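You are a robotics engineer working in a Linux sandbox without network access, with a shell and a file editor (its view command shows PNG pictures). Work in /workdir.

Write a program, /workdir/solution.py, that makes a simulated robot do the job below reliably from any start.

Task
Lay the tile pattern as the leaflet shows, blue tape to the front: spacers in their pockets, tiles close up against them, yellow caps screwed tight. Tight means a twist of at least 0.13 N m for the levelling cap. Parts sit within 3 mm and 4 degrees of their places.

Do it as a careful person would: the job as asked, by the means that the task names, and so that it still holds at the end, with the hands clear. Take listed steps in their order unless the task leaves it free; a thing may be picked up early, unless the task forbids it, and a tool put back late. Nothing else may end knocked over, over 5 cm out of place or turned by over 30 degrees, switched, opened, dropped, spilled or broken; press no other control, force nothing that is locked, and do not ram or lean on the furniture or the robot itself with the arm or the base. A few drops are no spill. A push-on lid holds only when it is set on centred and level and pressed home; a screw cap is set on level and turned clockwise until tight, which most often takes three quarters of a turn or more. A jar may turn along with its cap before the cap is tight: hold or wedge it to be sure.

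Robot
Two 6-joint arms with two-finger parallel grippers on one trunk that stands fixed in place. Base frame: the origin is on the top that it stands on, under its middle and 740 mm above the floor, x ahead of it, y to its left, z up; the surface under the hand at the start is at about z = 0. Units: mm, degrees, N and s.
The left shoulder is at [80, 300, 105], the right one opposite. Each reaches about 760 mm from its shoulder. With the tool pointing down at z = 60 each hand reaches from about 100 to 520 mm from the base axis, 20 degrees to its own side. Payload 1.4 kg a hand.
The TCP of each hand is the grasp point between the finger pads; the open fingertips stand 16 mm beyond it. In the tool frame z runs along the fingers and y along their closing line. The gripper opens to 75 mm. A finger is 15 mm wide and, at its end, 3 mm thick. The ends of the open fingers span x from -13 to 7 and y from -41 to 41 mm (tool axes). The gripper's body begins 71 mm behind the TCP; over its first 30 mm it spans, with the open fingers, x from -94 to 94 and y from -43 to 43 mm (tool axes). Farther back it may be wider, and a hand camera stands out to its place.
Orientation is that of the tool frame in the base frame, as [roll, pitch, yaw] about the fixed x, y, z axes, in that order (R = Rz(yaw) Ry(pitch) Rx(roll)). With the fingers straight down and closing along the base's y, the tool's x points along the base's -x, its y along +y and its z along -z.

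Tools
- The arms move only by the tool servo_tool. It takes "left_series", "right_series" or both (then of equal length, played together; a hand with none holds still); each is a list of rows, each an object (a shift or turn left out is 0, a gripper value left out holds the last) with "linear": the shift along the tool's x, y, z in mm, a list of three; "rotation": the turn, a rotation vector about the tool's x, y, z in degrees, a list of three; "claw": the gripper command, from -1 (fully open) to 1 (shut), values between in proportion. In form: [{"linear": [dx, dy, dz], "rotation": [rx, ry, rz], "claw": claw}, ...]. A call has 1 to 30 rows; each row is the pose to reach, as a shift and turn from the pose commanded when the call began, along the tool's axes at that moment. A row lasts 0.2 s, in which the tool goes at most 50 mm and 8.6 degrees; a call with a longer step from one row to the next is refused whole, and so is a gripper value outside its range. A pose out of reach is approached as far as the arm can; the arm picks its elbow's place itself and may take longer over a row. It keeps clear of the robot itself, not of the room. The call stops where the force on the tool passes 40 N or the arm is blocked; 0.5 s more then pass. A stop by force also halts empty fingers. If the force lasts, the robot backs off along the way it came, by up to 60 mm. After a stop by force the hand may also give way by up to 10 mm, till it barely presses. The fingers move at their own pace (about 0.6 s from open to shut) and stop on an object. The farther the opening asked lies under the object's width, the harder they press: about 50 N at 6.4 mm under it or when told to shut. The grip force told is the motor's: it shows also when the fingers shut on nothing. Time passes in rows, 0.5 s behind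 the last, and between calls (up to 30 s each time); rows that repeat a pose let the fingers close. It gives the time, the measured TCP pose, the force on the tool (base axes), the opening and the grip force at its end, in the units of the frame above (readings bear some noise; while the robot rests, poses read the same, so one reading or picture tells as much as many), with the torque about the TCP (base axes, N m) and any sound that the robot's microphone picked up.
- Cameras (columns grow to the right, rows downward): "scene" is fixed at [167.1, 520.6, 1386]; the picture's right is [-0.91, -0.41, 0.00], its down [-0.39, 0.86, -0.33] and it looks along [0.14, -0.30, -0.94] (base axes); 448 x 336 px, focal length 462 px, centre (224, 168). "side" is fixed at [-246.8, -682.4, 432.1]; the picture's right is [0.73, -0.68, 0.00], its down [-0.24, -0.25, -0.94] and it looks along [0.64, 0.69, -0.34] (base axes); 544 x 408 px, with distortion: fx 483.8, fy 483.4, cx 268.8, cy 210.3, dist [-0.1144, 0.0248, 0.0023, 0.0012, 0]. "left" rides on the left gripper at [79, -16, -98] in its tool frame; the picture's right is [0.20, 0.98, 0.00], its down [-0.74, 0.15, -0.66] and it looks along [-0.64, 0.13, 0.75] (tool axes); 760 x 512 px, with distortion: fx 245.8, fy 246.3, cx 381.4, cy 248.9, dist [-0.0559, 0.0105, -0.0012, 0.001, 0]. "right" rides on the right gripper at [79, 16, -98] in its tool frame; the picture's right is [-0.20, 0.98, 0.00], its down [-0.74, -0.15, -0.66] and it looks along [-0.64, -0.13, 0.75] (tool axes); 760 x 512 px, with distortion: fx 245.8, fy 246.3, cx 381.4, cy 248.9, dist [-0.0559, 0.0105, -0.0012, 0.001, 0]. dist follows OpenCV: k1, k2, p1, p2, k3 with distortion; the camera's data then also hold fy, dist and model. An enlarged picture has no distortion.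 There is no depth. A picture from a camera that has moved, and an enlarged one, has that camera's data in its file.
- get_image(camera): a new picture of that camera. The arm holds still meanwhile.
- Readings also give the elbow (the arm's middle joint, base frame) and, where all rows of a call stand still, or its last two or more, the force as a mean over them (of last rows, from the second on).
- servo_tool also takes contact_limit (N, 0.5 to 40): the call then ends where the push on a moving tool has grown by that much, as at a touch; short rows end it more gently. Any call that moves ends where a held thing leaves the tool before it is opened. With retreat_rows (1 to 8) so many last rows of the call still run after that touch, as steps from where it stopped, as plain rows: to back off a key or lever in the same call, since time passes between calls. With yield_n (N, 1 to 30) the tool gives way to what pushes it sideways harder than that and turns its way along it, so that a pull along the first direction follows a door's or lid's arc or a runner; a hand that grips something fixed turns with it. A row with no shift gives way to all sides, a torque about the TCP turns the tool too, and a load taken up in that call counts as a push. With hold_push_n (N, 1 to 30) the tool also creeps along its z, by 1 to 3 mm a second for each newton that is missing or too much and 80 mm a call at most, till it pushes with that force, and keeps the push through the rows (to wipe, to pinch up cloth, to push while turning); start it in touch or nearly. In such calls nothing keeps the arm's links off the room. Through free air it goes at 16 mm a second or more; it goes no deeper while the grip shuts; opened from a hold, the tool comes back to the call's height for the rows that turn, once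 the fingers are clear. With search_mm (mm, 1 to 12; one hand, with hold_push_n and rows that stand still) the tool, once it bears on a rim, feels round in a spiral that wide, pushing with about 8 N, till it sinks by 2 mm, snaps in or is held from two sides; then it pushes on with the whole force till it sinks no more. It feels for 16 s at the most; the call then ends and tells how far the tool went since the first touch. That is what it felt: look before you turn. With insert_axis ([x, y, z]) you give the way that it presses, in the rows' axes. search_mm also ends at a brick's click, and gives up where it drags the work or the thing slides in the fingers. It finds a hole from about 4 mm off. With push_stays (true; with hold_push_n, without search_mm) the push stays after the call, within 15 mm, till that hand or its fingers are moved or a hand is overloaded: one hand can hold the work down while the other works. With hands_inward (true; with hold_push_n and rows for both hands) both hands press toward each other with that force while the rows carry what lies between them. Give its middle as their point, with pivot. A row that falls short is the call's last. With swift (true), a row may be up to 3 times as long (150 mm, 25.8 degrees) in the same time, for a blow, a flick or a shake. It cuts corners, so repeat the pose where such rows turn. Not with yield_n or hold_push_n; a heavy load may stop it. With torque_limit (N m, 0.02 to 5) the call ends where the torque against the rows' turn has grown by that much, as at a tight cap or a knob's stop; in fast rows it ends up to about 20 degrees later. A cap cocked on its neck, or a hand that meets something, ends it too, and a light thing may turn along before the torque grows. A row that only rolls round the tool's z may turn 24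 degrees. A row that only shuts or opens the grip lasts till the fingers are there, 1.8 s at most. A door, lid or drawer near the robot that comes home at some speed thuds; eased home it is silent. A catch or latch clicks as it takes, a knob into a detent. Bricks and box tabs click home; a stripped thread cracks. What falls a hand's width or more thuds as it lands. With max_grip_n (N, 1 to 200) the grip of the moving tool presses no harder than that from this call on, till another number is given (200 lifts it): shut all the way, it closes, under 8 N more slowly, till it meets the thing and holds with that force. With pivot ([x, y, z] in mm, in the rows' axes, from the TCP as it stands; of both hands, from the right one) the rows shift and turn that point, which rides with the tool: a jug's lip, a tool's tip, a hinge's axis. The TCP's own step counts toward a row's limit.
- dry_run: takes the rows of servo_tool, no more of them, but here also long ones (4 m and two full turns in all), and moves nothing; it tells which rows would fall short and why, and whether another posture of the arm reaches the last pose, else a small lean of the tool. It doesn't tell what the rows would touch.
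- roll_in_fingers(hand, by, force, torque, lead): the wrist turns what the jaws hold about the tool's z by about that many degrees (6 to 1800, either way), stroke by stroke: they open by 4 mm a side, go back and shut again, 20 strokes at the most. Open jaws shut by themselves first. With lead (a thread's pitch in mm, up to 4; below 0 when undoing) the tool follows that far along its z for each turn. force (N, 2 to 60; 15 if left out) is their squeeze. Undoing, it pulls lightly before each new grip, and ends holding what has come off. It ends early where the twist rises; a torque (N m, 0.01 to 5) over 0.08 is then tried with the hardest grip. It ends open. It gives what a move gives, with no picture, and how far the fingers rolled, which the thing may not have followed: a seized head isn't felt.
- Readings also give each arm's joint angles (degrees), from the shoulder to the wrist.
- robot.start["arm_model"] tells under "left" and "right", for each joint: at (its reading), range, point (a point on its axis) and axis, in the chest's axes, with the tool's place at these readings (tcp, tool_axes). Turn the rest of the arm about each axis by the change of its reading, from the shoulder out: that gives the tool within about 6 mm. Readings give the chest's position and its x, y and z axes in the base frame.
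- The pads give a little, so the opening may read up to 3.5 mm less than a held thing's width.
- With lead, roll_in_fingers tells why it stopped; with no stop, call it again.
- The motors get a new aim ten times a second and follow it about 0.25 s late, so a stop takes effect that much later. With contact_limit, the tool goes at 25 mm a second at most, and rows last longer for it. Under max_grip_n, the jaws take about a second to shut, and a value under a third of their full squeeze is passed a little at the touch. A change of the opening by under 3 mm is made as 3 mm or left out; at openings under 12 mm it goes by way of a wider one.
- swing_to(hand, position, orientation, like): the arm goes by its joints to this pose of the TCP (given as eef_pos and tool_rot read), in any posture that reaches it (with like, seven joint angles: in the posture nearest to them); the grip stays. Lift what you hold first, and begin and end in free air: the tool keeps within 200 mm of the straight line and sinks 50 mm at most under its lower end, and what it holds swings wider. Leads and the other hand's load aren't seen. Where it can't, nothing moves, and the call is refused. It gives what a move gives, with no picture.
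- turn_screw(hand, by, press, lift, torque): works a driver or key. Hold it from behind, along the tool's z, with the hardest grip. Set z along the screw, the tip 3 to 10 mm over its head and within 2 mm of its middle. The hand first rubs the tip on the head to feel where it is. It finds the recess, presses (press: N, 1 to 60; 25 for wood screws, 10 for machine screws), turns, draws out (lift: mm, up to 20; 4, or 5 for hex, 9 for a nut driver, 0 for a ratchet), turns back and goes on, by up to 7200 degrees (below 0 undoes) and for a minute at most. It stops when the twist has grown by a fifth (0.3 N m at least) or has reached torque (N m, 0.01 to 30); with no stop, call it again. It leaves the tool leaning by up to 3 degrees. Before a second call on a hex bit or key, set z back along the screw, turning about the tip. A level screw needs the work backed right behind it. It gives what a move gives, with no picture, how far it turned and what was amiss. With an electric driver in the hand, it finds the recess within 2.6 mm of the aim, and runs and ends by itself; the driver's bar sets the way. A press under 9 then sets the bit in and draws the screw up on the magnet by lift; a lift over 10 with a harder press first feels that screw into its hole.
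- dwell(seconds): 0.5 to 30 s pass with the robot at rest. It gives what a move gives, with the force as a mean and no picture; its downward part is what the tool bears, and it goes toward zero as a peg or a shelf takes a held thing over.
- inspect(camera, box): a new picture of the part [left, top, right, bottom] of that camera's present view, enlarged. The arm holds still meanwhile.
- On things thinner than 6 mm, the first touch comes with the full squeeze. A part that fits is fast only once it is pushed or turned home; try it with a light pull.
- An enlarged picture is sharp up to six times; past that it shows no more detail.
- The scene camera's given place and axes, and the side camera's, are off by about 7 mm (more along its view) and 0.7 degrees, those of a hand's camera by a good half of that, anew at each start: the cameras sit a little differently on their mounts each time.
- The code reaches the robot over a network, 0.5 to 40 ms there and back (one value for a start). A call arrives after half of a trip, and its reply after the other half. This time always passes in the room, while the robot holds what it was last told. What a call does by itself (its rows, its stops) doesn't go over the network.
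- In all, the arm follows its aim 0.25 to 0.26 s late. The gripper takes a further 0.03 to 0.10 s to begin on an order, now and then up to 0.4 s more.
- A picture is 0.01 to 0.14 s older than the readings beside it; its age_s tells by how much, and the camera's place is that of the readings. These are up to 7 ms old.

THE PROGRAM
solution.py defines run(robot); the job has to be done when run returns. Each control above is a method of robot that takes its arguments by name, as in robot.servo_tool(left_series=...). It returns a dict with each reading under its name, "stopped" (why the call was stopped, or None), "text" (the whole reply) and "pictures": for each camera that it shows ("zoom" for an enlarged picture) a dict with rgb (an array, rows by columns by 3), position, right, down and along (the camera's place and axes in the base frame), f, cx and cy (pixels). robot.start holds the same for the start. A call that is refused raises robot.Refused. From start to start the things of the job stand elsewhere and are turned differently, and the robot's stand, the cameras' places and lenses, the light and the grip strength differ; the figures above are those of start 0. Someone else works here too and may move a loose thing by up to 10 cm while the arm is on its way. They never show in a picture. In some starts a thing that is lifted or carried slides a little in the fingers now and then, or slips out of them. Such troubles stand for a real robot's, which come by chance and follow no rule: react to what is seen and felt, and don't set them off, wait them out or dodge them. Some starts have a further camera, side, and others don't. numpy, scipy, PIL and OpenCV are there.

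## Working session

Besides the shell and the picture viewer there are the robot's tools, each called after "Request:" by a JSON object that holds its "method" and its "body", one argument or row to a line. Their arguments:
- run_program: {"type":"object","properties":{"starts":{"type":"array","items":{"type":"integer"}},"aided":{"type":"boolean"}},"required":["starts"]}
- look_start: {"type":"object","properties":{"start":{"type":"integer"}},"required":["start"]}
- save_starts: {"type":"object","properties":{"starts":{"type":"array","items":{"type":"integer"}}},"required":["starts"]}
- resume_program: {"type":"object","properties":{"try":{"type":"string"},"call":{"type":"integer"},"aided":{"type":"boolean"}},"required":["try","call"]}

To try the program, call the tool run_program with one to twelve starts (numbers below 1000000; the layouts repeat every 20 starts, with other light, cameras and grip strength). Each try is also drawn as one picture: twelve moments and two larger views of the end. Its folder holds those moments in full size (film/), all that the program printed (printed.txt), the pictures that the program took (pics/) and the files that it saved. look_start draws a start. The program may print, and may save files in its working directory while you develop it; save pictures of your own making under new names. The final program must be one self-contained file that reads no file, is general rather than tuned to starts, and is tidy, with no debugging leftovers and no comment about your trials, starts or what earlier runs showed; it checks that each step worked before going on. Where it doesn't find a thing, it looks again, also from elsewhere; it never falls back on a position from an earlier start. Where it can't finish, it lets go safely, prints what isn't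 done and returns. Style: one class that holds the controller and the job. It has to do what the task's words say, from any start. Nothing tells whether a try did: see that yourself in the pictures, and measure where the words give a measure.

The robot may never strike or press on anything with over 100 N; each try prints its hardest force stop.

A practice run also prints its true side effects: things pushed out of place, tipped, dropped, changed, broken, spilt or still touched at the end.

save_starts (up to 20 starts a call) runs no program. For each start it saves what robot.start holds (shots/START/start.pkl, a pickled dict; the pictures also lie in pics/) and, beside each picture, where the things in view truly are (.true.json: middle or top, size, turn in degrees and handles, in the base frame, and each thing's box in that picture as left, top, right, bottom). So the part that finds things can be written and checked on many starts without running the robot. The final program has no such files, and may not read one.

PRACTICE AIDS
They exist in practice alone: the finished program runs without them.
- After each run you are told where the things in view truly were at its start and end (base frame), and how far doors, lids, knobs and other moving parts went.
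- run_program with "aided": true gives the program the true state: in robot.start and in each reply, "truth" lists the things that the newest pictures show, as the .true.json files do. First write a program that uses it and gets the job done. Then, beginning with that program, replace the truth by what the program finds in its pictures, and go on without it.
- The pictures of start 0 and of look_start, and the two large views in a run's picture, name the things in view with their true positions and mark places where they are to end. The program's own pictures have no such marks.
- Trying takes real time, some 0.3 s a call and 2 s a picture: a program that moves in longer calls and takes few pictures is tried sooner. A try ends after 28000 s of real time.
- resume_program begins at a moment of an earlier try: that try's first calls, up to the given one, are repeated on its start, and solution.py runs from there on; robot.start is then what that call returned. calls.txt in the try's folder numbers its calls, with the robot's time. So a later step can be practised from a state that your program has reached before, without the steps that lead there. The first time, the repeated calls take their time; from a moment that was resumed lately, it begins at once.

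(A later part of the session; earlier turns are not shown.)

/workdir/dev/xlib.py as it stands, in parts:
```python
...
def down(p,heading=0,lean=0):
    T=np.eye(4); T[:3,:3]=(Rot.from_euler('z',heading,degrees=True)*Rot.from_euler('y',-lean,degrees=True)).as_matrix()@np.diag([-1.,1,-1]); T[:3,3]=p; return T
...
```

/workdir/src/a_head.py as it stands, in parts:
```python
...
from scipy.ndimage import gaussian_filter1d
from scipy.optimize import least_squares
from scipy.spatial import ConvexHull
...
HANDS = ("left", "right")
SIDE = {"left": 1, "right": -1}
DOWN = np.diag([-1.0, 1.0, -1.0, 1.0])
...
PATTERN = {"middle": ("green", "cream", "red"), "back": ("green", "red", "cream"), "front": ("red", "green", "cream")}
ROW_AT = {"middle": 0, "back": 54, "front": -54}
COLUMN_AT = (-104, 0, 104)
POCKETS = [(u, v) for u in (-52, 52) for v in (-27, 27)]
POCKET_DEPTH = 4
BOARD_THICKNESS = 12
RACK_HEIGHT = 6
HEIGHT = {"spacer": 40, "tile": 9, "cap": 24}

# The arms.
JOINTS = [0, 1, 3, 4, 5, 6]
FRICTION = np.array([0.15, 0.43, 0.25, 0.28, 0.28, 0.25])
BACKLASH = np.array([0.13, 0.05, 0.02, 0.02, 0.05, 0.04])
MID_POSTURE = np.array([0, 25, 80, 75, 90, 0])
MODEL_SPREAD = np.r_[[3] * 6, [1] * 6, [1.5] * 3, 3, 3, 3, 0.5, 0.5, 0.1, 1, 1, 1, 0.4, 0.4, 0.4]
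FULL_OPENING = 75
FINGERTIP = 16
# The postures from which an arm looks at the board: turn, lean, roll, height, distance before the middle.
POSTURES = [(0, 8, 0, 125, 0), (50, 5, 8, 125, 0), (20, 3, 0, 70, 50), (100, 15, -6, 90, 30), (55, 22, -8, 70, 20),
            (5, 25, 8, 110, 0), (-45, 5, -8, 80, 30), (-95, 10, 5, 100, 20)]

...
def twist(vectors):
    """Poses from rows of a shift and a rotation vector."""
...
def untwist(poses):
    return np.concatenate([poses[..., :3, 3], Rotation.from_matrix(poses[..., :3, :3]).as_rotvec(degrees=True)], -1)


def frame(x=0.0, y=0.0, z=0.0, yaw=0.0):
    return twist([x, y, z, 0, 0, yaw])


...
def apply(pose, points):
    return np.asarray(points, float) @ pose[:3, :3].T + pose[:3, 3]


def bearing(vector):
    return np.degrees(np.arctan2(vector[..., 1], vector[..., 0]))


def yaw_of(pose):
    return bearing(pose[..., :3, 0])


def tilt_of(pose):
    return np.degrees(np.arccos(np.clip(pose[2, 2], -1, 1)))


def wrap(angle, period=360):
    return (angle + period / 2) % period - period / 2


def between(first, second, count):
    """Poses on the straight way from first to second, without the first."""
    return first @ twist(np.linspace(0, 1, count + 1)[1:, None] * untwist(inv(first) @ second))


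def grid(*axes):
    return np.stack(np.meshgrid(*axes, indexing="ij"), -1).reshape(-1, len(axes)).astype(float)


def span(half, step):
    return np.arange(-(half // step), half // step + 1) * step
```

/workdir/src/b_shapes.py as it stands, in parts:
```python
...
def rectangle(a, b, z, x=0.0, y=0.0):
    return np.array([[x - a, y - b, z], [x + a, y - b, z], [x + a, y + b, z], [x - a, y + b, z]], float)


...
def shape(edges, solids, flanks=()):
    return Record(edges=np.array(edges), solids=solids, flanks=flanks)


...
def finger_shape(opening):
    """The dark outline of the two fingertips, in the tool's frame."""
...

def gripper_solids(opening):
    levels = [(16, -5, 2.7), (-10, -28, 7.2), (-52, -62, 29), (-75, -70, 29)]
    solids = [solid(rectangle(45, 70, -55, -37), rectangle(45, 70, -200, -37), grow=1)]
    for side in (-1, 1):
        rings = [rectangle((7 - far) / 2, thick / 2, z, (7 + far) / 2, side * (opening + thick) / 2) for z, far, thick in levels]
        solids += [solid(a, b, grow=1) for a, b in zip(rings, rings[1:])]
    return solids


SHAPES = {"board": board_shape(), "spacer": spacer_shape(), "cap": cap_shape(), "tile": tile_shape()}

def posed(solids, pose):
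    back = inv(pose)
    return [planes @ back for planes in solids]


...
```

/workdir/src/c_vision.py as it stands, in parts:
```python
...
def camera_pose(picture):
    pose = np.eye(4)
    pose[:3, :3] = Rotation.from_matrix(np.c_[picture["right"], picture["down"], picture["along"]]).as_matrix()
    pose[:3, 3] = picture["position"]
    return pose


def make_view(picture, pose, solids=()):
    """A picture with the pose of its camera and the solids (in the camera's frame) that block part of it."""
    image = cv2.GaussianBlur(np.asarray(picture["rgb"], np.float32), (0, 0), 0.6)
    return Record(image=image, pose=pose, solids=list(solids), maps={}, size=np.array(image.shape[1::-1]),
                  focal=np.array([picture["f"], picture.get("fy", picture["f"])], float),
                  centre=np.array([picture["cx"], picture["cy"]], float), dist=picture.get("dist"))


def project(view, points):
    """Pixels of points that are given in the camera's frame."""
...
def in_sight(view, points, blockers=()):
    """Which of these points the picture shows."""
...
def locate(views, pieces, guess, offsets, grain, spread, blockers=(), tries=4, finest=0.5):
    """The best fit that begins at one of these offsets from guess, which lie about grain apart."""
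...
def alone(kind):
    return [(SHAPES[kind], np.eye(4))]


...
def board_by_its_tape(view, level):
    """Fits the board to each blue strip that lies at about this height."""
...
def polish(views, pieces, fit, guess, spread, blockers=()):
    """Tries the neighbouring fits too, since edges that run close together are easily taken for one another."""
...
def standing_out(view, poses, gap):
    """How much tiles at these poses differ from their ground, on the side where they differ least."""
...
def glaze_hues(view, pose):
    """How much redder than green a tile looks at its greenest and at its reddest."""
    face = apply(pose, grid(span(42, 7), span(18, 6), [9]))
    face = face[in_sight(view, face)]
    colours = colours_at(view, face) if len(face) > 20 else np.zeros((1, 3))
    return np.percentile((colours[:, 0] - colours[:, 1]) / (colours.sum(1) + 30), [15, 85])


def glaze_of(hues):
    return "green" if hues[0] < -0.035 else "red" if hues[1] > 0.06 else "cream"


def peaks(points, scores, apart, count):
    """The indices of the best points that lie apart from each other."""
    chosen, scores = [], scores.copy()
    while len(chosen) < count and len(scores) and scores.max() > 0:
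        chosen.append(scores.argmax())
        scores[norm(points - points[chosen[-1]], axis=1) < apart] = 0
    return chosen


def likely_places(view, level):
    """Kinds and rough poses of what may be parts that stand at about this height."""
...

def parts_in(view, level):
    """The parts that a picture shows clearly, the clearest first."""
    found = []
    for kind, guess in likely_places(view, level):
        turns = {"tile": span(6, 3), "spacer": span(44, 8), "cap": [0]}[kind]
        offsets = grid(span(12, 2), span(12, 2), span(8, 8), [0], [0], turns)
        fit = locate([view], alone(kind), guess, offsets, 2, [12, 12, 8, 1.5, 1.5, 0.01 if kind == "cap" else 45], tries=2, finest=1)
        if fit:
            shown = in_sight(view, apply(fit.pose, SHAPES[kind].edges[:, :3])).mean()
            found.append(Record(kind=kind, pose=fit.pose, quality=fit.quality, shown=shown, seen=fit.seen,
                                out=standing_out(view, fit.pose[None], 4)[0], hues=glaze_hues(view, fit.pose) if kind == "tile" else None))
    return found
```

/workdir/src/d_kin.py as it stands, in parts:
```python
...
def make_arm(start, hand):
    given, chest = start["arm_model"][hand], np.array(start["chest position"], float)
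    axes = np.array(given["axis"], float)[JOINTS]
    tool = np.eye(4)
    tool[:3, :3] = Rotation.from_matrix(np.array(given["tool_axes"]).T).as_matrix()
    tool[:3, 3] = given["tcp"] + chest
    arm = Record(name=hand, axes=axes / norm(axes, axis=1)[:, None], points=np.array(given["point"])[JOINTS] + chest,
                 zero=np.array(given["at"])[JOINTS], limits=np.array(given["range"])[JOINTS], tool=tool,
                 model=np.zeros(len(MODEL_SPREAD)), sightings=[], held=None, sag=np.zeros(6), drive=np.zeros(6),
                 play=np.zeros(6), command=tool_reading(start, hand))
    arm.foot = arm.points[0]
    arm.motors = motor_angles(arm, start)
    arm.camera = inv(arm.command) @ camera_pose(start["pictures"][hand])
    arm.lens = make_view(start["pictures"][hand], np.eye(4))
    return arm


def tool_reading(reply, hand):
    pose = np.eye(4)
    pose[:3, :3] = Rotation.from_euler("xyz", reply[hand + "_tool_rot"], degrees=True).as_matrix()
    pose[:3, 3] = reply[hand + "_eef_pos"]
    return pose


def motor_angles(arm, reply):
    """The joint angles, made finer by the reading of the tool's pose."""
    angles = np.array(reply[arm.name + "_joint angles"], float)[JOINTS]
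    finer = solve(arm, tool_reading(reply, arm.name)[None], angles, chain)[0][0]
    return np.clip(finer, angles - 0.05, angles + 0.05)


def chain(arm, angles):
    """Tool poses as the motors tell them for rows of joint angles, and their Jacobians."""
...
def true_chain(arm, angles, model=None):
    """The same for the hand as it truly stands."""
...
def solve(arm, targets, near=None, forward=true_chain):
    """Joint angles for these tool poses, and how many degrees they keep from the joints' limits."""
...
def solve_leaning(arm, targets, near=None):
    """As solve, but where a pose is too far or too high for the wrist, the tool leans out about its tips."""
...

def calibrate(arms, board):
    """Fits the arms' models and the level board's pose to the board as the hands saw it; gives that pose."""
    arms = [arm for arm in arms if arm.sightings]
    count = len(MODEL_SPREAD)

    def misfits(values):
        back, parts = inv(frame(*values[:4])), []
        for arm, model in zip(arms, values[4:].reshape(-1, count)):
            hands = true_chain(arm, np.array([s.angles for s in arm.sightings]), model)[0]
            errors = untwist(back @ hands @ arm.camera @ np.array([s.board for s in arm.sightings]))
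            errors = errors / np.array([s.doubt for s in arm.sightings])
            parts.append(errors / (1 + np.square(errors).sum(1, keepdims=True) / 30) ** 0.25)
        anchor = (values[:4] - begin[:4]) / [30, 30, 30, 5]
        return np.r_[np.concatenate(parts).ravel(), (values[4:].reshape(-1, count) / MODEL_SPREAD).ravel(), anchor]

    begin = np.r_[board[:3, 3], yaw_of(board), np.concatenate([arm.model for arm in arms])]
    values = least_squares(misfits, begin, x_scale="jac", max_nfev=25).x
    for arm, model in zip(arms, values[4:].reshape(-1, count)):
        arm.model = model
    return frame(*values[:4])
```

```bash
cd /workdir; python3 - <<'EOF'
s=open('src/a_head.py').read()
s=s.replace("from scipy.optimize import least_squares","from scipy.optimize import least_squares, linear_sum_assignment")
s=s.replace('''HEIGHT = {"spacer": 40, "tile": 9, "cap": 24}
''','''HEIGHT = {"spacer": 40, "tile": 9, "cap": 24}
STOCK = {"spacer": 4, "cap": 4, "green": 3, "red": 3, "cream": 3}

# Grips: the width between the fingers, the tips' height over the part's underside, the openings before and after,
# the headings that the hand may have, and how many turns of the part look alike.
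GRIP = {"spacer": Record(width=8, tips=22, wide=34, loose=24, headings=np.arange(0, 360, 15), alike=4),
        "tile": Record(width=50, tips=1.5, wide=75, loose=56, headings=np.array([0, 180]), alike=2),
        "cap": Record(width=25.5, tips=10.5, wide=52, loose=38, headings=np.arange(0, 360, 15), alike=24)}
LEANS = np.array([0, 4, 8, 12, 16, 20])
''')
s=s.replace('''MID_POSTURE =''','''SWERVE = np.array([0.3, 0, 0, 0, 0.5, 0.5])
MID_POSTURE =''')
open('src/a_head.py','w').write(s)

s=open('src/b_shapes.py').read()
s=s.replace('''    return Record(edges=np.array(edges), solids=solids, flanks=flanks)
''','''    cloud = [np.linspace(edge[:3], edge[3:6], int(norm(edge[3:6] - edge[:3]) / 7) + 1, endpoint=False) for edge in edges]
    return Record(edges=np.array(edges), solids=solids, flanks=flanks, cloud=np.concatenate(cloud))
''')
s=s.replace('''def gripper_solids(opening):
    levels = [(16, -5, 2.7), (-10, -28, 7.2), (-52, -62, 29), (-75, -70, 29)]
''','''def gripper_solids(opening):
''').replace("for z, far, thick in levels]","for z, far, thick in FINGER]")
s=s.replace('''SHAPES = {''','''def in_the_way(hands, opening, points, margin):
    """For each pose of the hand, whether one of the points is this near to the gripper or between its fingers."""
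    x, y, z = ((points - hands[:, None, :3, 3]) @ hands[:, :3, :3]).transpose(2, 0, 1)
    far, thick = (np.interp(z, FINGER[:, 0], column) for column in FINGER.T[1:])
    fingers = (z < FINGERTIP + margin) & (far - margin < x) & (x < 7 + margin) & (np.abs(y) < opening / 2 + thick + margin)
    return (fingers | (z < margin - 71) & (np.abs(x) < 100) & (np.abs(y) < 75)).any(1)


def grips_on(kind):
    """The hand's poses in a part's frame, by heading and lean."""
    grip = GRIP[kind]
    turns, leans = twist(np.outer(grip.headings, np.eye(6)[5])), twist(np.outer(-LEANS, np.eye(6)[4]))
    return turns[:, None] @ frame(x=-6, z=grip.tips) @ leans @ DOWN @ frame(x=-7, z=-FINGERTIP)


SHAPES = {''')
open('src/b_shapes.py','w').write(s)
s=open('src/a_head.py').read()
s=s.replace('''FINGERTIP = 16
''','''FINGERTIP = 16
# A finger's cross-sections in the tool's frame: z, the x of its far edge, its thickness.
FINGER = np.array([(-75, -70, 29), (-52, -62, 29), (-10, -28, 7.2), (16, -5, 2.7)])
''')
s=s.replace('''def between(''','''def levelled(pose, z=None):
    return frame(*pose[:2, 3], pose[2, 3] if z is None else z, yaw_of(pose))


def between(''')
open('src/a_head.py','w').write(s)

s=open('src/c_vision.py').read()
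a=s.index('def parts_in')
s=s[:a]+'''def parts_in(view, level):
    """What a picture shows of parts, the clearest first; the doubtful ones are marked."""
    found = []
    for kind, guess in likely_places(view, level):
        turns = {"tile": span(6, 3), "spacer": span(44, 8), "cap": [0]}[kind]
        offsets = grid(span(12, 2), span(12, 2), span(8, 8), [0], [0], turns)
        fit = locate([view], alone(kind), guess, offsets, 2, [12, 12, 8, 1.5, 1.5, 0.01 if kind == "cap" else 45], tries=2, finest=1)
        if fit and fit.quality > 0.45 and fit.seen > 15:
            sure = fit.quality > 0.5 and in_sight(view, apply(fit.pose, SHAPES[kind].cloud)).mean() > 0.8
            sure = sure and (kind != "tile" or standing_out(view, fit.pose[None], 4)[0] > 0.035)
            found.append(Record(kind=kind, pose=fit.pose, sure=sure, clarity=fit.quality * fit.seen ** 0.3,
                                hues=glaze_hues(view, fit.pose), slot=None, in_hand=None))
    return sorted(found, key=lambda part: (not part.sure, -part.clarity))


def sort_of(part):
    if part.kind != "tile":
        return part.kind
    return "green" if part.hues[0] < -0.035 else "red" if part.hues[1] > 0.06 else "cream"


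def same_spot(first, second):
    return first.kind == second.kind and norm(first.pose[:2, 3] - second.pose[:2, 3]) < (46 if first.kind == "tile" else 20)

'''
a=s.index('def glaze_of'); b=s.index('def peaks'); s=s[:a]+s[b:]
open('src/c_vision.py','w').write(s)

s=open('src/d_kin.py').read()
s=s.replace('''    arm.motors = motor_angles(arm, start)
''','''    arm.motors = arm.goal = motor_angles(arm, start)
''')
s=s.replace('''def calibrate(''','''def clearance(arm, angles):
    """How far the gripper and its camera keep from the arm's own shoulder."""
    tools = chain(arm, angles)[0]
    cameras = (tools @ arm.camera)[:, :3, 3]
    for_camera = norm(cameras[:, :2] - arm.foot[:2], axis=1) - np.clip(163 - 0.6 * cameras[:, 2], 40, 95)
    for_gripper = norm(tools[:, :2, 3] - arm.foot[:2], axis=1) - np.minimum(142, 92 + 0.75 * np.abs(angles[:, 5]))
    return np.minimum(for_camera, for_gripper)


def strain(arm, hands):
    """How near these poses are to the arm's limits: 0 well within them, infinite beyond."""
    angles, room = solve(arm, hands)
    spare = clearance(arm, angles)
    return np.where((room > 1.5) & (spare > 0), 2 * np.maximum(8 - room, 0) + np.maximum(15 - spare, 0), np.inf)


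def calibrate(''')
open('src/d_kin.py','w').write(s)
EOF
cat > src/e_motion.py <<'EOF'

class TileSetter:
    """Drives the two arms and does the job. A step that fails its check raises RuntimeError and is tried again."""

    def __init__(self, robot):
        self.robot = robot
        self.reply = robot.start
        self.arms = {hand: make_arm(robot.start, hand) for hand in HANDS}
        self.active = None
        self.level = 2 * BOARD_THICKNESS
        self.board = None
        self.parts = []
        self.hints = []
        self.steps = leaflet_steps()

    # Moving

    def hand(self, arm):
        """Where the hand truly is."""
        return true_chain(arm, (arm.motors - arm.play)[None])[0][0]

    def opening(self, arm):
        return self.reply[arm.name + "_gripper_width"]

    def take_reading(self, arm, reply):
        self.reply = reply
        arm.motors = motor_angles(arm, reply)

    def resume(self, arm):
        """After a stop, the servo holds the pose that it has reached."""
        arm.command, arm.goal = tool_reading(self.reply, arm.name), arm.motors - arm.play

    def send(self, arm, commands, opening=None, **options):
        """Has the servo follow these commanded poses."""
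        poses, last = [], arm.command
        for command in commands:
            step = untwist(inv(last) @ command)
            poses += list(between(last, command, int(max(norm(step[:3]) / 46, norm(step[3:]) / 8)) + 1))
            last = command
        for first in range(0, len(poses), 30):
            batch = np.array(poses[first:first + 30])
            rows = [{"linear": step[:3].tolist(), "rotation": step[3:].tolist()} for step in untwist(inv(arm.command) @ batch)]
            if opening is not None:
                rows[0]["claw"] = float(np.clip(1 - 2 * opening / FULL_OPENING, -1, 1))
            self.take_reading(arm, self.robot.servo_tool(**{arm.name + "_series": rows}, **options))
            arm.command = batch[-1]
            short = "out of reach" in self.reply["text"] and norm(untwist(inv(arm.command) @ tool_reading(self.reply, arm.name))) > 6
            if self.reply["stopped"] or short:
                self.resume(arm)
                raise RuntimeError(self.reply["stopped"] or "the arm fell short")

    def follow(self, arm, path, **options):
        """Takes the joints through these angles, commanding ahead of them by their sag, friction and backlash."""
        commands = []
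        for angles in path:
            moves = np.abs(angles - arm.goal) > 0.03
            arm.drive = np.where(moves, np.sign(angles - arm.goal), arm.drive)
            arm.goal = np.where(moves, angles, arm.goal)
            commands.append(arm.goal + arm.sag + arm.drive * (FRICTION + BACKLASH))
        arm.play = arm.drive * BACKLASH
        self.send(arm, chain(arm, np.clip(commands, arm.limits[:, 0] + 0.1, arm.limits[:, 1] - 0.1))[0], **options)

    def trim(self, arm, gain=1.0):
        """Learns from where the joints came to rest in free air."""
        arm.sag = np.clip(arm.sag + gain * (arm.goal + arm.play - arm.motors), -3, 3)

    def joints_for(self, arm, poses, near=None):
        angles, room = solve_leaning(arm, np.array(poses), near)
        if room.min() < -1:
            raise RuntimeError("a pose is out of reach")
        return angles

    def move(self, arm, *targets, step=10, **options):
        """Straight moves from pose to pose."""
        poses = [true_chain(arm, arm.goal[None])[0][0]]
        for target in targets:
            change = untwist(inv(poses[-1]) @ target)
            poses += list(between(poses[-1], target, int(max(norm(change[:3]) / step, norm(change[3:]) / 6)) + 1))
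        self.follow(arm, self.joints_for(arm, poses[1:], arm.goal), **options)

    def miss(self, arm, target):
        """The fingertips' shift and turn from where they would be at the target."""
        return untwist(frame(z=-FINGERTIP) @ inv(target) @ self.hand(arm) @ frame(z=FINGERTIP))

    def aim(self, arm, target, within, **options):
        """Comes down on the target till the fingertips are that near; the joints take the same way each time."""
        if strain(arm, target[None])[0] == np.inf and solve(arm, target[None], arm.goal)[1][0] < 0.3:
            raise RuntimeError("a pose is out of reach")
        height = max(self.hand(arm)[2, 3] - target[2, 3], 6)
        for _ in range(4):
            path = self.joints_for(arm, [frame(z=z) @ target for z in np.r_[np.arange(height, 7, -12), 6, 6, 6, 3, 0]], arm.goal)
            path[:-3] += SWERVE
            self.follow(arm, path, **options)
            miss = self.miss(arm, target)
            if norm(miss[:3]) < within and norm(miss[3:]) < 0.7 * within:
                return
            if norm(miss[:3]) > 12:
                raise RuntimeError("the hand is held up")
            self.trim(arm)
            height = 6

    def travel(self, arm, target, **options):
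        """Up, across above everything, and down to the target."""
        if self.active not in (None, arm):
            self.park(self.active)
        self.active = arm
        here = self.hand(arm)
        hanging = max(FINGERTIP, norm(arm.held.in_hand[:3, 3])) + 8 if arm.held else FINGERTIP
        level = self.level + HEIGHT["spacer"] + 14 + hanging
        tops = np.array([frame(z=max(level - pose[2, 3], 0)) @ pose for pose in (here, target)])
        rise = self.joints_for(arm, between(here, tops[0], int((tops[0, 2, 3] - here[2, 3]) / 14) + 1), arm.motors)
        fall = self.joints_for(arm, [tops[1], *between(tops[1], target, int((tops[1, 2, 3] - target[2, 3]) / 14) + 1)])
        change = fall[0] - rise[-1]
        count = int(max(norm(tops[1, :3, 3] - tops[0, :3, 3]) / 34, np.abs(change).max() / 7)) + 2
        share = np.linspace(0, 1, count + 1)[1:-1]
        share -= 0.07 * np.sin(2 * np.pi * share)
        swing = rise[-1] + share[:, None] * change
        poses = true_chain(arm, swing)[0]
        outward = poses[:, :2, 3] - arm.foot[:2]
        radii = norm(outward, axis=1)
        bulge = (1 - np.cos(np.radians(change[0] / 2))) * 4 * share * (1 - share) * radii
        poses[:, :2, 3] += np.maximum(-bulge, 10 - clearance(arm, swing))[:, None] * outward / radii[:, None]
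        poses[:, 2, 3] = tops[0, 2, 3] + share * (tops[1, 2, 3] - tops[0, 2, 3])
        across, room = solve_leaning(arm, poses, swing)
        self.follow(arm, np.r_[rise, np.where(room[:, None] > -1, across, swing), fall], **options)
        self.trim(arm, 0.4)

    def park(self, arm):
        """Takes the arm out of the other one's way."""
        self.active = arm
        self.travel(arm, frame(*arm.foot[:2], 150, 25 * SIDE[arm.name]) @ frame(x=250) @ DOWN)
        self.active = None

    def set_fingers(self, arm, opening, **options):
        self.send(arm, [arm.command], opening, **options)
EOF
cat > src/f_look.py <<'EOF'

    # Looking

    def look(self, arm, points=None):
        """A picture from the hand: the whole of it, or the part that shows these points, enlarged."""
        camera = self.hand(arm) @ arm.camera
        if points is None:
            picture = self.robot.get_image(camera=arm.name)["pictures"][arm.name]
        else:
            pixels, size = project(arm.lens, apply(inv(camera), points)), arm.lens.size
            extent = size * np.clip((np.ptp(pixels, axis=0) / size).max(), 1 / 5, 0.9)
            corner = np.clip((pixels.min(0) + pixels.max(0) - extent) / 2, 0, size - extent)
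            box = np.r_[corner, corner + extent].round().tolist()
            picture = self.robot.inspect(camera=arm.name, box=box)["pictures"]["zoom"]
        return make_view(picture, camera, posed(gripper_solids(self.opening(arm)), inv(arm.camera)))

    def look_closely(self, arm, kind, *poses, margin=8):
        cloud = SHAPES[kind].cloud
        box = grid(*zip(cloud.min(0) - [margin, margin, 0], cloud.max(0) + [margin, margin, 0]))
        return self.look(arm, np.concatenate([apply(pose, box) for pose in poses]))

    def outlook(self, arm, spot, turn=0):
        """A pose from which the camera sees this spot clear of the fingers, or None."""
        point, choices = np.r_[spot, self.level], grid(span(100, 20), np.arange(0, 26, 5))
        toward = bearing(point - arm.foot)
        poses = twist(np.outer(toward + choices[:, 0], np.eye(6)[5])) @ twist(np.outer(-choices[:, 1], np.eye(6)[4])) @ DOWN
        poses[:, :3, 3] = point - poses[:, :3, :3] @ (arm.camera[:3, 3] + 230 * np.array([-0.33, 0, 0.944]))
        cost = strain(arm, poses) + choices[:, 1] + 0.12 * np.abs(choices[:, 0] - turn)
        cost[poses[:, 2, 3] < self.level + 70] = np.inf
        return poses[cost.argmin()] if cost.min() < np.inf else None

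    # Calibrating

    def find_board(self):
        """Finds the board in the scene camera's picture, or else with the hands' cameras."""
        def views():
            picture = self.robot.get_image(camera="scene")["pictures"]["scene"]
            yield make_view(picture, camera_pose(picture))
            for spot, arm in itertools.product(grid([300, 400], [0, 120, -120]), self.arms.values()):
                pose = self.outlook(arm, spot)
                if pose is not None:
                    self.travel(arm, pose)
                    yield self.look(arm)

        for view in views():
            fit = board_by_its_tape(view, self.level)
            if fit and fit.quality > 0.35:
                self.board = levelled(fit.pose)
                return
        raise RuntimeError("the board is not to be seen")

    def find_fingers(self, arm):
        """Learns how the camera sits on the hand from a picture of the open fingers."""
        hand = self.hand(arm)
        view = self.look(arm, apply(hand, grid([-12, 16], [-52, 52], [0, 24])))
        view.solids = []
        offsets = grid(span(12, 1.2), span(11, 1.2), span(14, 1.2), [0], [0], [0])
        fingers = [(finger_shape(self.opening(arm)), np.eye(4))]
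        fit = locate([view], fingers, hand, offsets, 1.2, [8, 8, 8, 0.03, 0.03, 0.03], finest=0.4)
        if not fit or fit.quality < 0.6:
            return False
        arm.camera = inv(twist(fit.offset)) @ arm.camera
        return True

    def calibrate_arm(self, arm):
        """Looks at the board from various postures and fits the arm's model to what it saw."""
        fingers_found = False
        for number, (turn, lean, roll, height, back) in enumerate(POSTURES):
            toward = bearing(self.board[:3, 3] - arm.foot)
            above = frame(*self.board[:3, 3] + [0, 0, height], toward)
            poses = np.array([above @ frame(x=-nearer, yaw=-turn * SIDE[arm.name]) @ twist([-back, 0, 0, roll, -lean - more, 0]) @ DOWN
                              for more in (0, 8, 16) for nearer in range(0, 220, 10)])
            usable = strain(arm, poses) < np.inf
            if not usable.any():
                continue
            self.travel(arm, poses[usable.argmax()], opening=FULL_OPENING)
            fingers_found = fingers_found or number > 1 and self.find_fingers(arm)
            view = self.look(arm)
            if len(arm.sightings) < 3:
                offsets = grid(span(60, 7), span(60, 7), span(12, 12), span(4, 4), span(4, 4), span(9, 3))
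                fit = locate([view], alone("board"), self.board, offsets, 7, [40, 40, 20, 5, 5, 6], tries=6, finest=1.5)
            else:
                offsets = grid(span(18, 4), span(18, 4), span(8, 8), span(2, 2), span(2, 2), span(3, 1.5))
                fit = locate([view], alone("board"), self.board, offsets, 4, [15, 15, 10, 2, 2, 3], finest=1.5)
            if fit and fit.quality > 0.4:
                doubt = np.hypot(fit.doubt, [0.4, 0.4, 0.4, 0.08, 0.08, 0.08])
                arm.sightings.append(Record(angles=arm.motors - arm.play, board=inv(view.pose) @ fit.pose, doubt=doubt))
                self.board = calibrate(self.arms.values(), self.board)
                self.level = self.board[2, 3]

    # Finding the parts

    def survey(self, arm, spot, turn=0):
        """Notes the parts that can be seen about this spot."""
        pose = self.outlook(arm, spot, turn)
        if pose is None:
            return
        self.travel(arm, pose, opening=FULL_OPENING)
        noted = []
        for found in parts_in(self.look(arm), self.level - BOARD_THICKNESS):
            known = next((part for part in self.parts if same_spot(part, found)), None)
            if known is None and not found.sure:
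                self.hints.append(found)
            elif known is None:
                self.parts.append(found)
                noted.append(found)
            elif found.sure and not known.slot and not any(known is part for part in noted):
                known.hues = np.array([min(known.hues[0], found.hues[0]), max(known.hues[1], found.hues[1])])
                if found.clarity > 0.9 * known.clarity:
                    known.pose, known.clarity = found.pose, found.clarity
                noted.append(known)

    def missing(self):
        sorts = [sort_of(part) for part in self.parts]
        return [sort for sort, count in STOCK.items() if sorts.count(sort) < count]

    def forget(self, part):
        """The part is not where it was; the search for it begins there."""
        self.parts = [other for other in self.parts if other is not part]
        part.clarity = 100
        self.hints.append(part)

    def take_stock(self):
        """Looks till all parts are known: where there are hints of a missing one, then everywhere, from several sides."""
        spots = None
        for turn, _ in itertools.product((0, 70, -70), range(16)):
            missing = self.missing()
            if not missing:
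                self.hints = []
                return
            kinds = {sort if sort in GRIP else "tile" for sort in missing}
            if spots is None or turn != spots.turn:
                pale = [part for part in self.parts if sort_of(part) == "cream" and not part.slot and "tile" in kinds]
                first = sorted(self.hints, key=lambda hint: -hint.clarity)
                first = [hint for hint in first if hint.kind in kinds and not any(same_spot(hint, part) for part in self.parts)]
                first = [hint.pose[:2, 3] for hint in first[:5] + pale * (len(pale) > STOCK["cream"] or turn != 0)]
                others = grid([230, 400], span(450, 150))
                spots = Record(turn=turn, left=first + sorted(others, key=lambda spot: norm(spot - first[0]) if first else 0))
            if spots.left:
                spot = spots.left.pop(0)
                self.survey(self.arms["left" if spot[1] > 0 else "right"], spot, turn)

    # Seeing things close by

    def on_board(self, part):
        return part.in_hand is None and (np.abs(inv(self.board) @ part.pose[:, 3])[:2] < [168, 115]).all()

    def blockers(self, *ignored):
        """The solids of all parts but these."""
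        others = [part for part in self.parts if not any(part is one for one in ignored)]
        return [planes for part in others for planes in posed(SHAPES[part.kind].solids, part.pose)]

    def sight_board(self, views, ignored=None):
        """Finds the board anew, with what lies on it, as seen from where the hand is now."""
        riders = [part for part in self.parts if self.on_board(part)]
        shown = [part for part in riders if part is not ignored]
        pieces = alone("board") + [(SHAPES[part.kind], inv(self.board) @ part.pose) for part in shown]
        for reach, grain in ((6, 2), (110, 6)):
            offsets = grid(span(reach, grain), span(reach, grain), span(3, 3), [0], [0], span(reach / 5, grain / 2))
            fit = locate(views, pieces, self.board, offsets, grain, [reach, reach, 4, 1, 1, reach / 4], self.blockers(*shown), 2, 0.7)
            if fit and fit.quality > 0.42:
                for part in riders:
                    part.pose = fit.pose @ inv(self.board) @ part.pose
                self.board = fit.pose
                return
        raise RuntimeError("the board is not where it was")

    def sight_part(self, views, part, reach, tilt=1.0):
        """Finds a part that lies within reach of where it is thought to be."""
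        kind, grain = part.kind, max(1, reach / 7)
        turn = {"tile": 0.7 * reach, "spacer": 1.5 * reach, "cap": 0.01}[kind]
        tilts = span(2 * tilt, 3)
        offsets = grid(span(reach, grain), span(reach, grain), span(reach / 2, 2 * grain), tilts, tilts, span(turn, 2 * grain))
        spread, blockers = np.array([reach, reach, 4, tilt, tilt, turn]), self.blockers(part)
        fit = locate(views, alone(kind), part.pose, offsets, grain, spread, blockers, tries=3)
        if not fit or fit.quality < 0.45:
            return False
        part.pose = polish(views, alone(kind), fit, part.pose, spread, blockers).pose
        return True

    def sight_held(self, arm, views):
        """Finds how the held part sits in the fingers."""
        part, hand = arm.held, self.hand(arm)
        pinch = frame(z=GRIP[part.kind].tips + 4, yaw=bearing(inv(part.in_hand)[:3, 1]) - 90)
        spin = {"tile": 1, "spacer": 10, "cap": 0.01}[part.kind]
        pieces, guess, spread = [(SHAPES[part.kind], inv(pinch))], hand @ part.in_hand @ pinch, np.array([5, 2, 5, 1.5, 8, spin])
        offsets = grid(span(9, 1.5), span(3, 1.5), span(9, 1.5), [0], span(15, 3.75), span(spin, 5))
        fit = locate(views, pieces, guess, offsets, 1.5, spread, tries=3)
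        if not fit or fit.quality < 0.45:
            raise RuntimeError(f"the {part.kind} is not seen in the fingers")
        part.pose = polish(views, pieces, fit, guess, spread).pose @ inv(pinch)
        part.in_hand = inv(hand) @ part.pose
EOF
cat > src/g_plan.py <<'EOF'

    # Planning

    def efforts(self, arm, part, pose, rise, opening, *ignored):
        """What each grip on a part at this pose costs the arm, by heading and lean; infinite where it can't be had."""
        grips = grips_on(part.kind)
        hands = pose @ grips.reshape(-1, 4, 4)
        if norm(pose[:2, 3] - arm.foot[:2]) > 640:
            return np.full(grips.shape[:2], np.inf)
        cost = np.maximum(strain(arm, hands), strain(arm, frame(z=rise + 6) @ hands))
        others = [other for other in self.parts if not any(other is one for one in (part, *ignored))]
        rails = SHAPES["board"].cloud[SHAPES["board"].cloud[:, 2] > 5]
        points = np.concatenate([apply(self.board, rails)] + [apply(other.pose, SHAPES[other.kind].cloud) for other in others])
        points = points[norm(points[:, :2] - pose[:2, 3], axis=1) < 140]
        cost += np.where(in_the_way(hands, opening, points, 1), np.inf, 10.0 * in_the_way(hands, opening, points, 7))
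        return cost.reshape(grips.shape[:2]) + 0.5 * LEANS

    def route(self, part, start, place, rise):
        """The cheapest way for one arm to carry a part from a pose to a place on the board."""
        grip, best = GRIP[part.kind], Record(cost=np.inf)
        for arm in self.arms.values():
            taking = self.efforts(arm, part, start, 0, grip.wide) + 2 * (arm is not self.active)
            if taking.min() == np.inf:
                continue
            setting = self.efforts(arm, part, self.board @ place, rise, grip.loose, *self.spacers_under(part, place))
            costs = np.array([taking + np.roll(setting, -turn * len(setting) // grip.alike, 0) for turn in range(grip.alike)])
            turn, heading, lean = np.unravel_index(costs.argmin(), costs.shape)
            if costs.min() < best.cost:
                best = Record(cost=costs.min(), arm=arm, grip=grips_on(part.kind)[heading, lean], rise=rise,
                              place=place @ frame(yaw=turn * 360 / grip.alike))
        return best

    def spacers_under(self, part, place):
        middle = (self.board @ place)[:2, 3]
        return [other for other in self.parts if part.kind == "cap" and other.kind == "spacer" and norm(other.pose[:2, 3] - middle) < 5]

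    def resting_places(self, part):
        """Free places on the board, or for a cap on a tile, where a part may wait; those between the arms come first."""
        others = [other for other in self.parts if other is not part and self.on_board(other)]
        if part.kind == "cap":
            places = [levelled(inv(self.board) @ other.pose, HEIGHT["tile"]) for other in others if other.kind == "tile" and other.slot]
            others = [other for other in others if other.kind != "tile"]
        elif part.kind == "spacer":
            places = [frame(u, v) for u, v in grid(span(110, 55), span(80, 80)) if abs(u) != 55 or v]
        else:
            places = [frame(u, v, 0, yaw) for u, v, yaw in grid(span(90, 45), [-80, 80], span(20, 20))]
            places += [frame(u, v, 0, yaw) for u, v, yaw in grid([-108, 108], [-55, 0, 55], [60, 90, 120])]
        points = np.concatenate([np.full((1, 3), 1000.0)] + [apply(inv(self.board) @ other.pose, SHAPES[other.kind].cloud) for other in others])
        size = SHAPES[part.kind].cloud.max(0)[:2]
        places = [place for place in places if (np.abs(apply(inv(place), points))[:, :2] > size + 6).any(1).all()
                  and (np.abs(apply(place, rectangle(*size, 0)))[:, :2] < [152, 125]).all()]
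        return sorted(places, key=lambda place: max(norm((self.board @ place)[:2, 3] - arm.foot[:2]) for arm in self.arms.values()))

    def relay(self, part, slot):
        """The first half of the cheapest way to a slot by a resting place."""
        best, total, count = None, np.inf, 0
        for place in self.resting_places(part):
            first = self.route(part, part.pose, place, 13)
            cost = first.cost + (self.route(part, self.board @ place, slot.place, slot.rise).cost if first.cost < np.inf else 0)
            if cost < total:
                best, total = first, cost
            count += cost < np.inf
            if count == 8:
                break
        return best

    def next_move(self, step):
        """Shares the loose parts out among the open slots; gives a part, its slot in this step and the way to go."""
        slots = [slot for slots in self.steps for slot in slots if slot.part is None and slot.kind == step[0].kind]
        parts = [part for part in self.parts if part.kind == step[0].kind and not part.slot]
        routes = [[self.route(part, part.pose, slot.place, slot.rise) if sort_of(part) == slot.sort else None for part in parts]
                  for slot in slots]
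        costs = np.array([[min(route.cost, 100) if route else 1e4 for route in row] for row in routes]).reshape(len(slots), len(parts))
        moves = [(slots[i], parts[j], routes[i][j]) for i, j in zip(*linear_sum_assignment(costs))
                 if routes[i][j] and any(slots[i] is slot for slot in step)]
        for slot, part, route in sorted(moves, key=lambda move: (move[2].cost < np.inf, not self.on_board(move[1]),
                                                                 move[0].place[0, 3] == 0, move[2].cost)):
            if route.cost < np.inf:
                return part, slot, route
            route = self.relay(part, slot)
            if route:
                return part, None, route
        raise RuntimeError(f"no {step[0].kind} can be brought to its place")
EOF
cat > src/h_work.py <<'EOF'

    # Taking and setting down

    def take(self, arm, part, grip):
        """Grips a part after a close look at it."""
        kind = part.kind
        self.travel(arm, frame(z=HEIGHT[kind] - GRIP[kind].tips + 22) @ part.pose @ grip, opening=GRIP[kind].wide)
        sort, view = sort_of(part), self.look_closely(arm, kind, part.pose, margin=16)
        if not self.sight_part([view], part, 14):
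            self.forget(part)
            raise RuntimeError(f"the {kind} is not where it was")
        hues = glaze_hues(view, part.pose)
        part.hues = np.array([min(part.hues[0], hues[0]), max(part.hues[1], hues[1])])
        if sort_of(part) != sort:
            raise RuntimeError("the tile has another colour")
        self.aim(arm, part.pose @ grip, 1.2)
        self.set_fingers(arm, 0)
        if not -5 < self.opening(arm) - GRIP[kind].width < 3:
            self.forget(part)
            raise RuntimeError(f"the fingers missed the {kind}")
        in_hand = inv(self.hand(arm)) @ part.pose
        part.in_hand = frame(y=-apply(in_hand, [0, 0, GRIP[kind].tips])[1]) @ in_hand
        arm.held = part

    def sight_both(self, arm, place):
        """Sees the held part and the board; gives the hand's pose that has the part at the place."""
        part = arm.held
        part.pose = self.hand(arm) @ part.in_hand
        views = [self.look(arm), self.look_closely(arm, part.kind, part.pose, self.board @ place)]
        self.sight_held(arm, views[1:])
        self.sight_board(views)
        return self.board @ place @ inv(part.in_hand)

    def wiggle(self, arm, target):
        """Small, fading circles, in which a part that bears on a bevel slides down it."""
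        angles, radii = np.arange(12) * np.pi / 3, np.linspace(2, 0, 12)
        middle = frame(*target[:3, 3])
        self.move(arm, *[middle @ frame(r * np.cos(a), r * np.sin(a), 0, 0.5 * r * np.sin(0.5 * a)) @ inv(middle) @ target
                         for a, r in zip(angles, radii)])

    def set_down(self, arm, place, rise):
        """Lowers the held part from that height into a place on the board and lets go once it is down."""
        part = arm.held
        self.travel(arm, frame(z=rise + 8) @ self.board @ place @ inv(part.in_hand))
        for _ in range(4):
            goal = self.sight_both(arm, place)
            self.aim(arm, frame(z=rise) @ goal, 0.7)
            self.move(arm, frame(z=-2) @ goal, step=5)
            if self.hand(arm)[2, 3] - goal[2, 3] > 0.7:
                self.wiggle(arm, frame(z=-2) @ goal)
            self.sight_both(arm, place)
            if (inv(self.board @ place) @ part.pose)[2, 3] < 1.2:
                return self.let_go(arm)
            self.move(arm, frame(z=rise + 8) @ goal)
        raise RuntimeError(f"the {part.kind} does not go down")

    def let_go(self, arm):
        """Opens the fingers, lifts them and looks where the part has stayed."""
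        part, kind = arm.held, arm.held.kind
        self.set_fingers(arm, GRIP[kind].loose)
        arm.held = part.in_hand = None
        self.move(arm, frame(z=HEIGHT[kind] - GRIP[kind].tips + 22) @ true_chain(arm, arm.goal[None])[0][0])
        self.check(arm, part)

    def check(self, arm, part):
        """Measures where a part lies on the board."""
        views = [self.look(arm), self.look_closely(arm, part.kind, part.pose)]
        self.sight_board(views, part)
        if not self.sight_part(views[1:], part, 6, tilt=3):
            self.forget(part)
            raise RuntimeError(f"the {part.kind} is not where it was set down")

    def offset(self, part, place):
        """A part's shift from a place, its turn from it and its tilt."""
        pose = inv(self.board @ place) @ part.pose
        return pose[:3, 3], wrap(yaw_of(pose), 360 / GRIP[part.kind].alike), tilt_of(pose)

    def push_home(self, part, slot):
        """Pushes a tile of an outer row against its spacers with the shut fingers."""
        side = np.sign(slot.home[1, 3])
        for _ in range(4):
            shift, turn, _ = self.offset(part, slot.home)
            gap, slope = side * shift[1], side * np.radians(turn)
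            if gap + 45 * abs(slope) < 1.1:
                return
            along = np.clip(1040 * slope / max(gap, 0.5), -34, 34)
            way = gap + slope * along + (0.2 if slot.home[0, 3] else 1.5)
            touch = self.board @ slot.home @ frame(shift[0] + along + np.clip(along, -5, 5), side * (28.6 + gap + slope * along), 1)
            start, near, end = (touch @ frame(y=side * y) for y in (5, 0.5, -way))
            costs = {hand: np.maximum(self.efforts(arm, part, start, 8, 0), self.efforts(arm, part, end, 0, 0)) + 20 * (arm is not self.active)
                     for hand, arm in self.arms.items()}
            hand = min(costs, key=lambda name: costs[name].min())
            if costs[hand].min() == np.inf:
                raise RuntimeError("the tile can't be pushed")
            arm, grip = self.arms[hand], grips_on("tile")[np.unravel_index(costs[hand].argmin(), costs[hand].shape)]
            above = frame(z=26) @ start @ grip
            if arm is not self.active or norm(untwist(inv(above) @ self.hand(arm))[3:]) > 25:
                self.travel(arm, above, opening=0)
                self.check(arm, part)
                continue
            self.move(arm, above, opening=0)
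            self.aim(arm, start @ grip, 1.2)
            self.move(arm, near @ grip, step=2.5)
            self.trim(arm)
            self.move(arm, end @ grip, step=2)
            self.move(arm, end @ frame(y=3 * side) @ grip, above)
            part.pose = self.board @ slot.home @ frame(shift[0], 0, 0, yaw_of(inv(self.board @ slot.home) @ part.pose) - turn)
            self.check(arm, part)

    # The job

    def bring(self, part, slot, route):
        """Carries a part along a route, and sees to it that it sits in its slot, if it has one."""
        self.take(route.arm, part, route.grip)
        self.set_down(route.arm, route.place, route.rise)
        if slot is None:
            return
        if part.kind == "tile" and slot.home[1, 3]:
            self.push_home(part, slot)
        shift, turn, tilt = self.offset(part, slot.home)
        if norm(shift[:2]) > 2.4 or shift[2] > 1.3 or abs(turn) > 3.2 or tilt > 3:
            raise RuntimeError(f"the {part.kind} does not sit in its place")
        part.pose = self.board @ levelled(inv(self.board) @ part.pose, slot.home[2, 3])
        part.slot, slot.part = slot, part

    def recover(self):
        """Sets down what a hand still holds, and lifts the open hand."""
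        for arm in self.arms.values():
            part = arm.held
            if part and abs(self.opening(arm) - GRIP[part.kind].width) > 5:
                part.pose, part.in_hand, arm.held = self.hand(arm) @ part.in_hand, None, None
                self.forget(part)
            elif part:
                turned = [place @ frame(yaw=turn) for place in self.resting_places(part) for turn in range(0, 360, 360 // GRIP[part.kind].alike)]
                costs = strain(arm, frame(z=10) @ self.board @ np.array(turned) @ inv(part.in_hand))
                self.set_down(arm, turned[costs.argmin()], 13)
            elif arm is self.active and self.opening(arm) < 70:
                self.set_fingers(arm, min(self.opening(arm) + 8, FULL_OPENING))

    def do_step(self, step):
        """Fills the slots of one of the leaflet's steps."""
        setbacks = 0
        while any(slot.part is None for slot in step):
            try:
                self.take_stock()
                self.bring(*self.next_move(step))
            except RuntimeError:
                setbacks += 1
                if setbacks > 8:
                    raise
                self.recover()

    def prepare(self):
        """Calibrates both arms and finds the board and the parts."""
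        for arm in self.arms.values():
            self.park(arm)
        self.find_board()
        for arm in self.arms.values():
            self.calibrate_arm(arm)
            for x, y in ((400, 270), (400, 420), (250, 420), (250, 270)):
                self.survey(arm, [x, self.board[1, 3] + y * SIDE[arm.name]])
EOF
cat >> src/d_kin.py <<'EOF'

def leaflet_steps():
    """The leaflet's steps as lists of slots. A slot's part is set down at its place from the height of rise, and ends at home."""
    def slot(kind, sort, home, rise, outward=0):
        return Record(kind=kind, sort=sort, home=home, place=frame(y=outward) @ home, rise=rise, part=None)

    steps = [[slot("spacer", "spacer", frame(u, v, -POCKET_DEPTH), 7) for u, v in POCKETS]]
    for row, colours in PATTERN.items():
        v = ROW_AT[row]
        steps.append([slot("tile", colour, frame(u, v), 13 if v else 39, 5 * np.sign(v)) for u, colour in zip(COLUMN_AT, colours)])
    return steps + [[slot("cap", "cap", frame(u, v, HEIGHT["tile"]), 30) for u, v in POCKETS]]

EOF
cat src/[a-y]_*.py > tmp/all.py; python3 -m py_compile tmp/all.py && wc -l tmp/all.py
```

```text
1273 tmp/all.py
```

```bash
cd /workdir; sed -i 's/kind, grain = part.kind, max(1, reach \/ 7)/kind, grain = part.kind, max(1.5, reach \/ 7)/; s/tilts = span(2 \* tilt, 3)/tilts = span(2 * tilt, 5)/' src/f_look.py
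cat > dev/plan.py <<'EOF'
import sys,glob,json,pickle,time
exec(''.join(open(f).read() for f in sorted(glob.glob('/workdir/src/[a-y]_*.py'))))
np.set_printoptions(precision=1,suppress=True,linewidth=200)
models=[pickle.load(open(f,'rb'))['arms'] for f in sorted(glob.glob('/workdir/runs/008_*/log.pkl'))]
def fake(s,k):
    st=pickle.load(open(f'/workdir/shots/{s}/start.pkl','rb')); j=TileSetter(Record(start=st))
    for h in HANDS: j.arms[h].model=models[k%8][h]['model']; j.arms[h].camera=models[k%8][h]['camera']
    T=json.load(open(glob.glob(f'/workdir/shots/{s}/pics/*scene.true.json')[0])); T=T if isinstance(T,list) else T.get('things')
    b=[t for t in T if 'board' in t['name']][0]; j.board=frame(*b['centre'][:2],26,b['yaw']); j.level=26
    def mk(kind,P,h=0): j.parts.append(Record(kind=kind,pose=P,hues=np.array([h,h]),slot=None,in_hand=None,clarity=1))
    g=lambda k:[frame(*t['centre'][:2],t['foot_top_z'][0]+2,t['yaw']) for t in T if k in t['name']]
    L=sorted(g('tile'),key=lambda P:P[1,3]); cx,cy=np.median([P[0,3] for P in L]),np.median([P[1,3] for P in L[:3]])+255
    for i,cs in enumerate(('GCC','GRG','RRC')):
        for P,c in zip(sorted(L[3*i:3*i+3],key=lambda P:P[0,3]),cs): mk('tile',P,{'G':-.2,'R':.2,'C':0}[c])
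    for P in g('spacer'): mk('spacer',P)
    for P in g('cap')+[frame(cx+40,cy-412,14),frame(cx+120,cy-412,14)]: mk('cap',P)
    return j
if __name__=='__main__':
  for s in map(int,sys.argv[2:]):
    j=fake(s,s+int(sys.argv[1])); out=[]; t=time.time()
    for step in j.steps:
        n=0
        while any(x.part is None for x in step) and n<10:
            n+=1
            try: p,slot,r=j.next_move(step)
            except RuntimeError as e: out.append('FAIL '+str(e)); break
            j.active=r.arm; p.pose=j.board@r.place
            if slot: p.slot,slot.part=slot,p; p.pose=j.board@slot.home
            out.append('%s%s%d%s'%(sort_of(p)[0] if p.kind!='cap' else 'k',r.arm.name[0].upper(),r.cost,'' if slot else '*'))
        out.append('|')
    print(s,j.board[:2,3],int(yaw_of(j.board)),' '.join(out),'%.0fs'%(time.time()-t),flush=True)
EOF
export OMP_NUM_THREADS=1; (python3 dev/plan.py 0 0 1 3 4 5 7 8 9 10 > tmp/o1 2>&1 &  python3 dev/plan.py 0 11 12 13 14 15 16 17 18 19 >tmp/o2 2>&1; wait); cat tmp/o1 tmp/o2
```

```text
0 [370.  40.] -89 sR2 sR0 sR5 sR16 | gL2 rL12 cL0 | gL10 cR12 rL16 | rL10 cR12 gR10 | kR0 kR0 kR15 kR20 | 5s
1 [344. -53.] 85 sR2 sR0 sR0 sR0 | gR0 rL2 cR2 | cR10 gL25 rL10 | rL8* rR19 cL12 gL26 | kR2 kR0 kR0 kR0 | 4s
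3 [357. 119.] -89 sR2* sR0* sL2 sL0 sR2 sR16 | gL2 rL4 cL0 | gL10 cR24 rL12 | rL10 cR12 gL20 | kR2* kR0* kL2 kL0 kR13 kR16 | 18s
4 [320.  90.] -89 sR2 sR0 sR14 sR20 | gL2 rL4 cL0 | gL10 cR12 rL12 | rL10 cR12 gR14 | kR0 kR9 kR16 kR20 | 6s
5 [370.  40.] -89 sR2 sR0 sR6 sR16 | gL2 rL13 cL0 | gL10 cR12 rL16 | rL10 cR12 gR10 | kR0 kR0 kR16 kR20 | 5s
7 [370.  40.] -89 sR2 sR0 sR1 sR16 | gL2 rL12 cL0 | gL10 cR12 rL14 | rL10 cR12 gR10 | kR0 kR0 kR14 kR20 | 5s
8 [320.  90.] -89 sR2 sR0 sR12 sR20 | gL2 rL0 cL0 | gL10 cR12 rL12 | rL10 cR12 gR14 | kR0 kR0 kR16 kR20 | 6s
9 [320. -60.] -89 sR2 sR0 sR0 sR0 | rL4* rL3* rR3 gL2 cL8 | gL10 cR12 rL24 | rL10 cR12 gR10 | kR0 kR0 kR0 kR0 | 6s
10 [370. -10.] -89 sR2 sR0 sR0 sR6 | gL2 rL20 cL4 | gL10 cR12 rL23 | rL10 cR12 gR10 | kR0 kR0 kR2 kR15 | 4s
11 [296.  46.] -6 sR2 sR0 sR0 sR4 | gR0 rL7 cR8 | gL12 cL10 rL10 | rL10 cR16 gL12 | kR2 kR0 kR1 kR14 | 6s
12 [298. 108.] -3 sR4 sR9 sR9 sR16 | gL2 rL0 cL0 | gL10 cL30 rL10 | rL10 cR24 gR10 | kR3 kR12 kR12 kR20 | 6s
13 [289. -45.] 9 sR2 sR0 sR0 sR0 | gR1 rL14 cR2 | gL12 cL10 rL10 | rL10 cR12 gL12 | kR2 kR0 kR0 kR0 | 4s
14 [370.  40.] -89 sR2 sR0 sR5 sR16 | gL2 rL13 cL0 | gL10 cR12 rL16 | rL10 cR12 gR10 | kR0 kR0 kR16 kR20 | 5s
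15 [370.  90.] -89 sR2* sL2 sR2 sR0 sR20 | gL2 rL4 cL0 | gL10 cR18 rL12 | rL10 cR12 gR17 | kR0* kL2 kR2 kR7 kR20 | 10s
16 [340.  33.] 96 sR2 sR0 sR0 sR8 | gR0 rL2 cR6 | gL16 cR20 rL12 | cL10 rL26 gL10 | kR2 kR0 kR3 kR16 | 5s
17 [320. -60.] -89 sR2 sR0 sR0 sR0 | rL4* rL3* rR3 gL2 cL8 | gL10 cR12 rL24 | rL10 cR12 gR10 | kR0 kR0 kR0 kR0 | 6s
18 [370.  40.] -89 sR2 sR0 sR6 sR16 | gL2 rL12 cL0 | gL10 cR12 rL15 | rL10 cR12 gR10 | kR0 kR3 kR16 kR20 | 5s
19 [320.  40.] -89 sR2 sR0 sR1 sR12 | gL2 rL8 cL0 | gL11 cR12 rL12 | rL10 cR12 gR10 | kR0 kR0 kR10 kR16 | 5s
```

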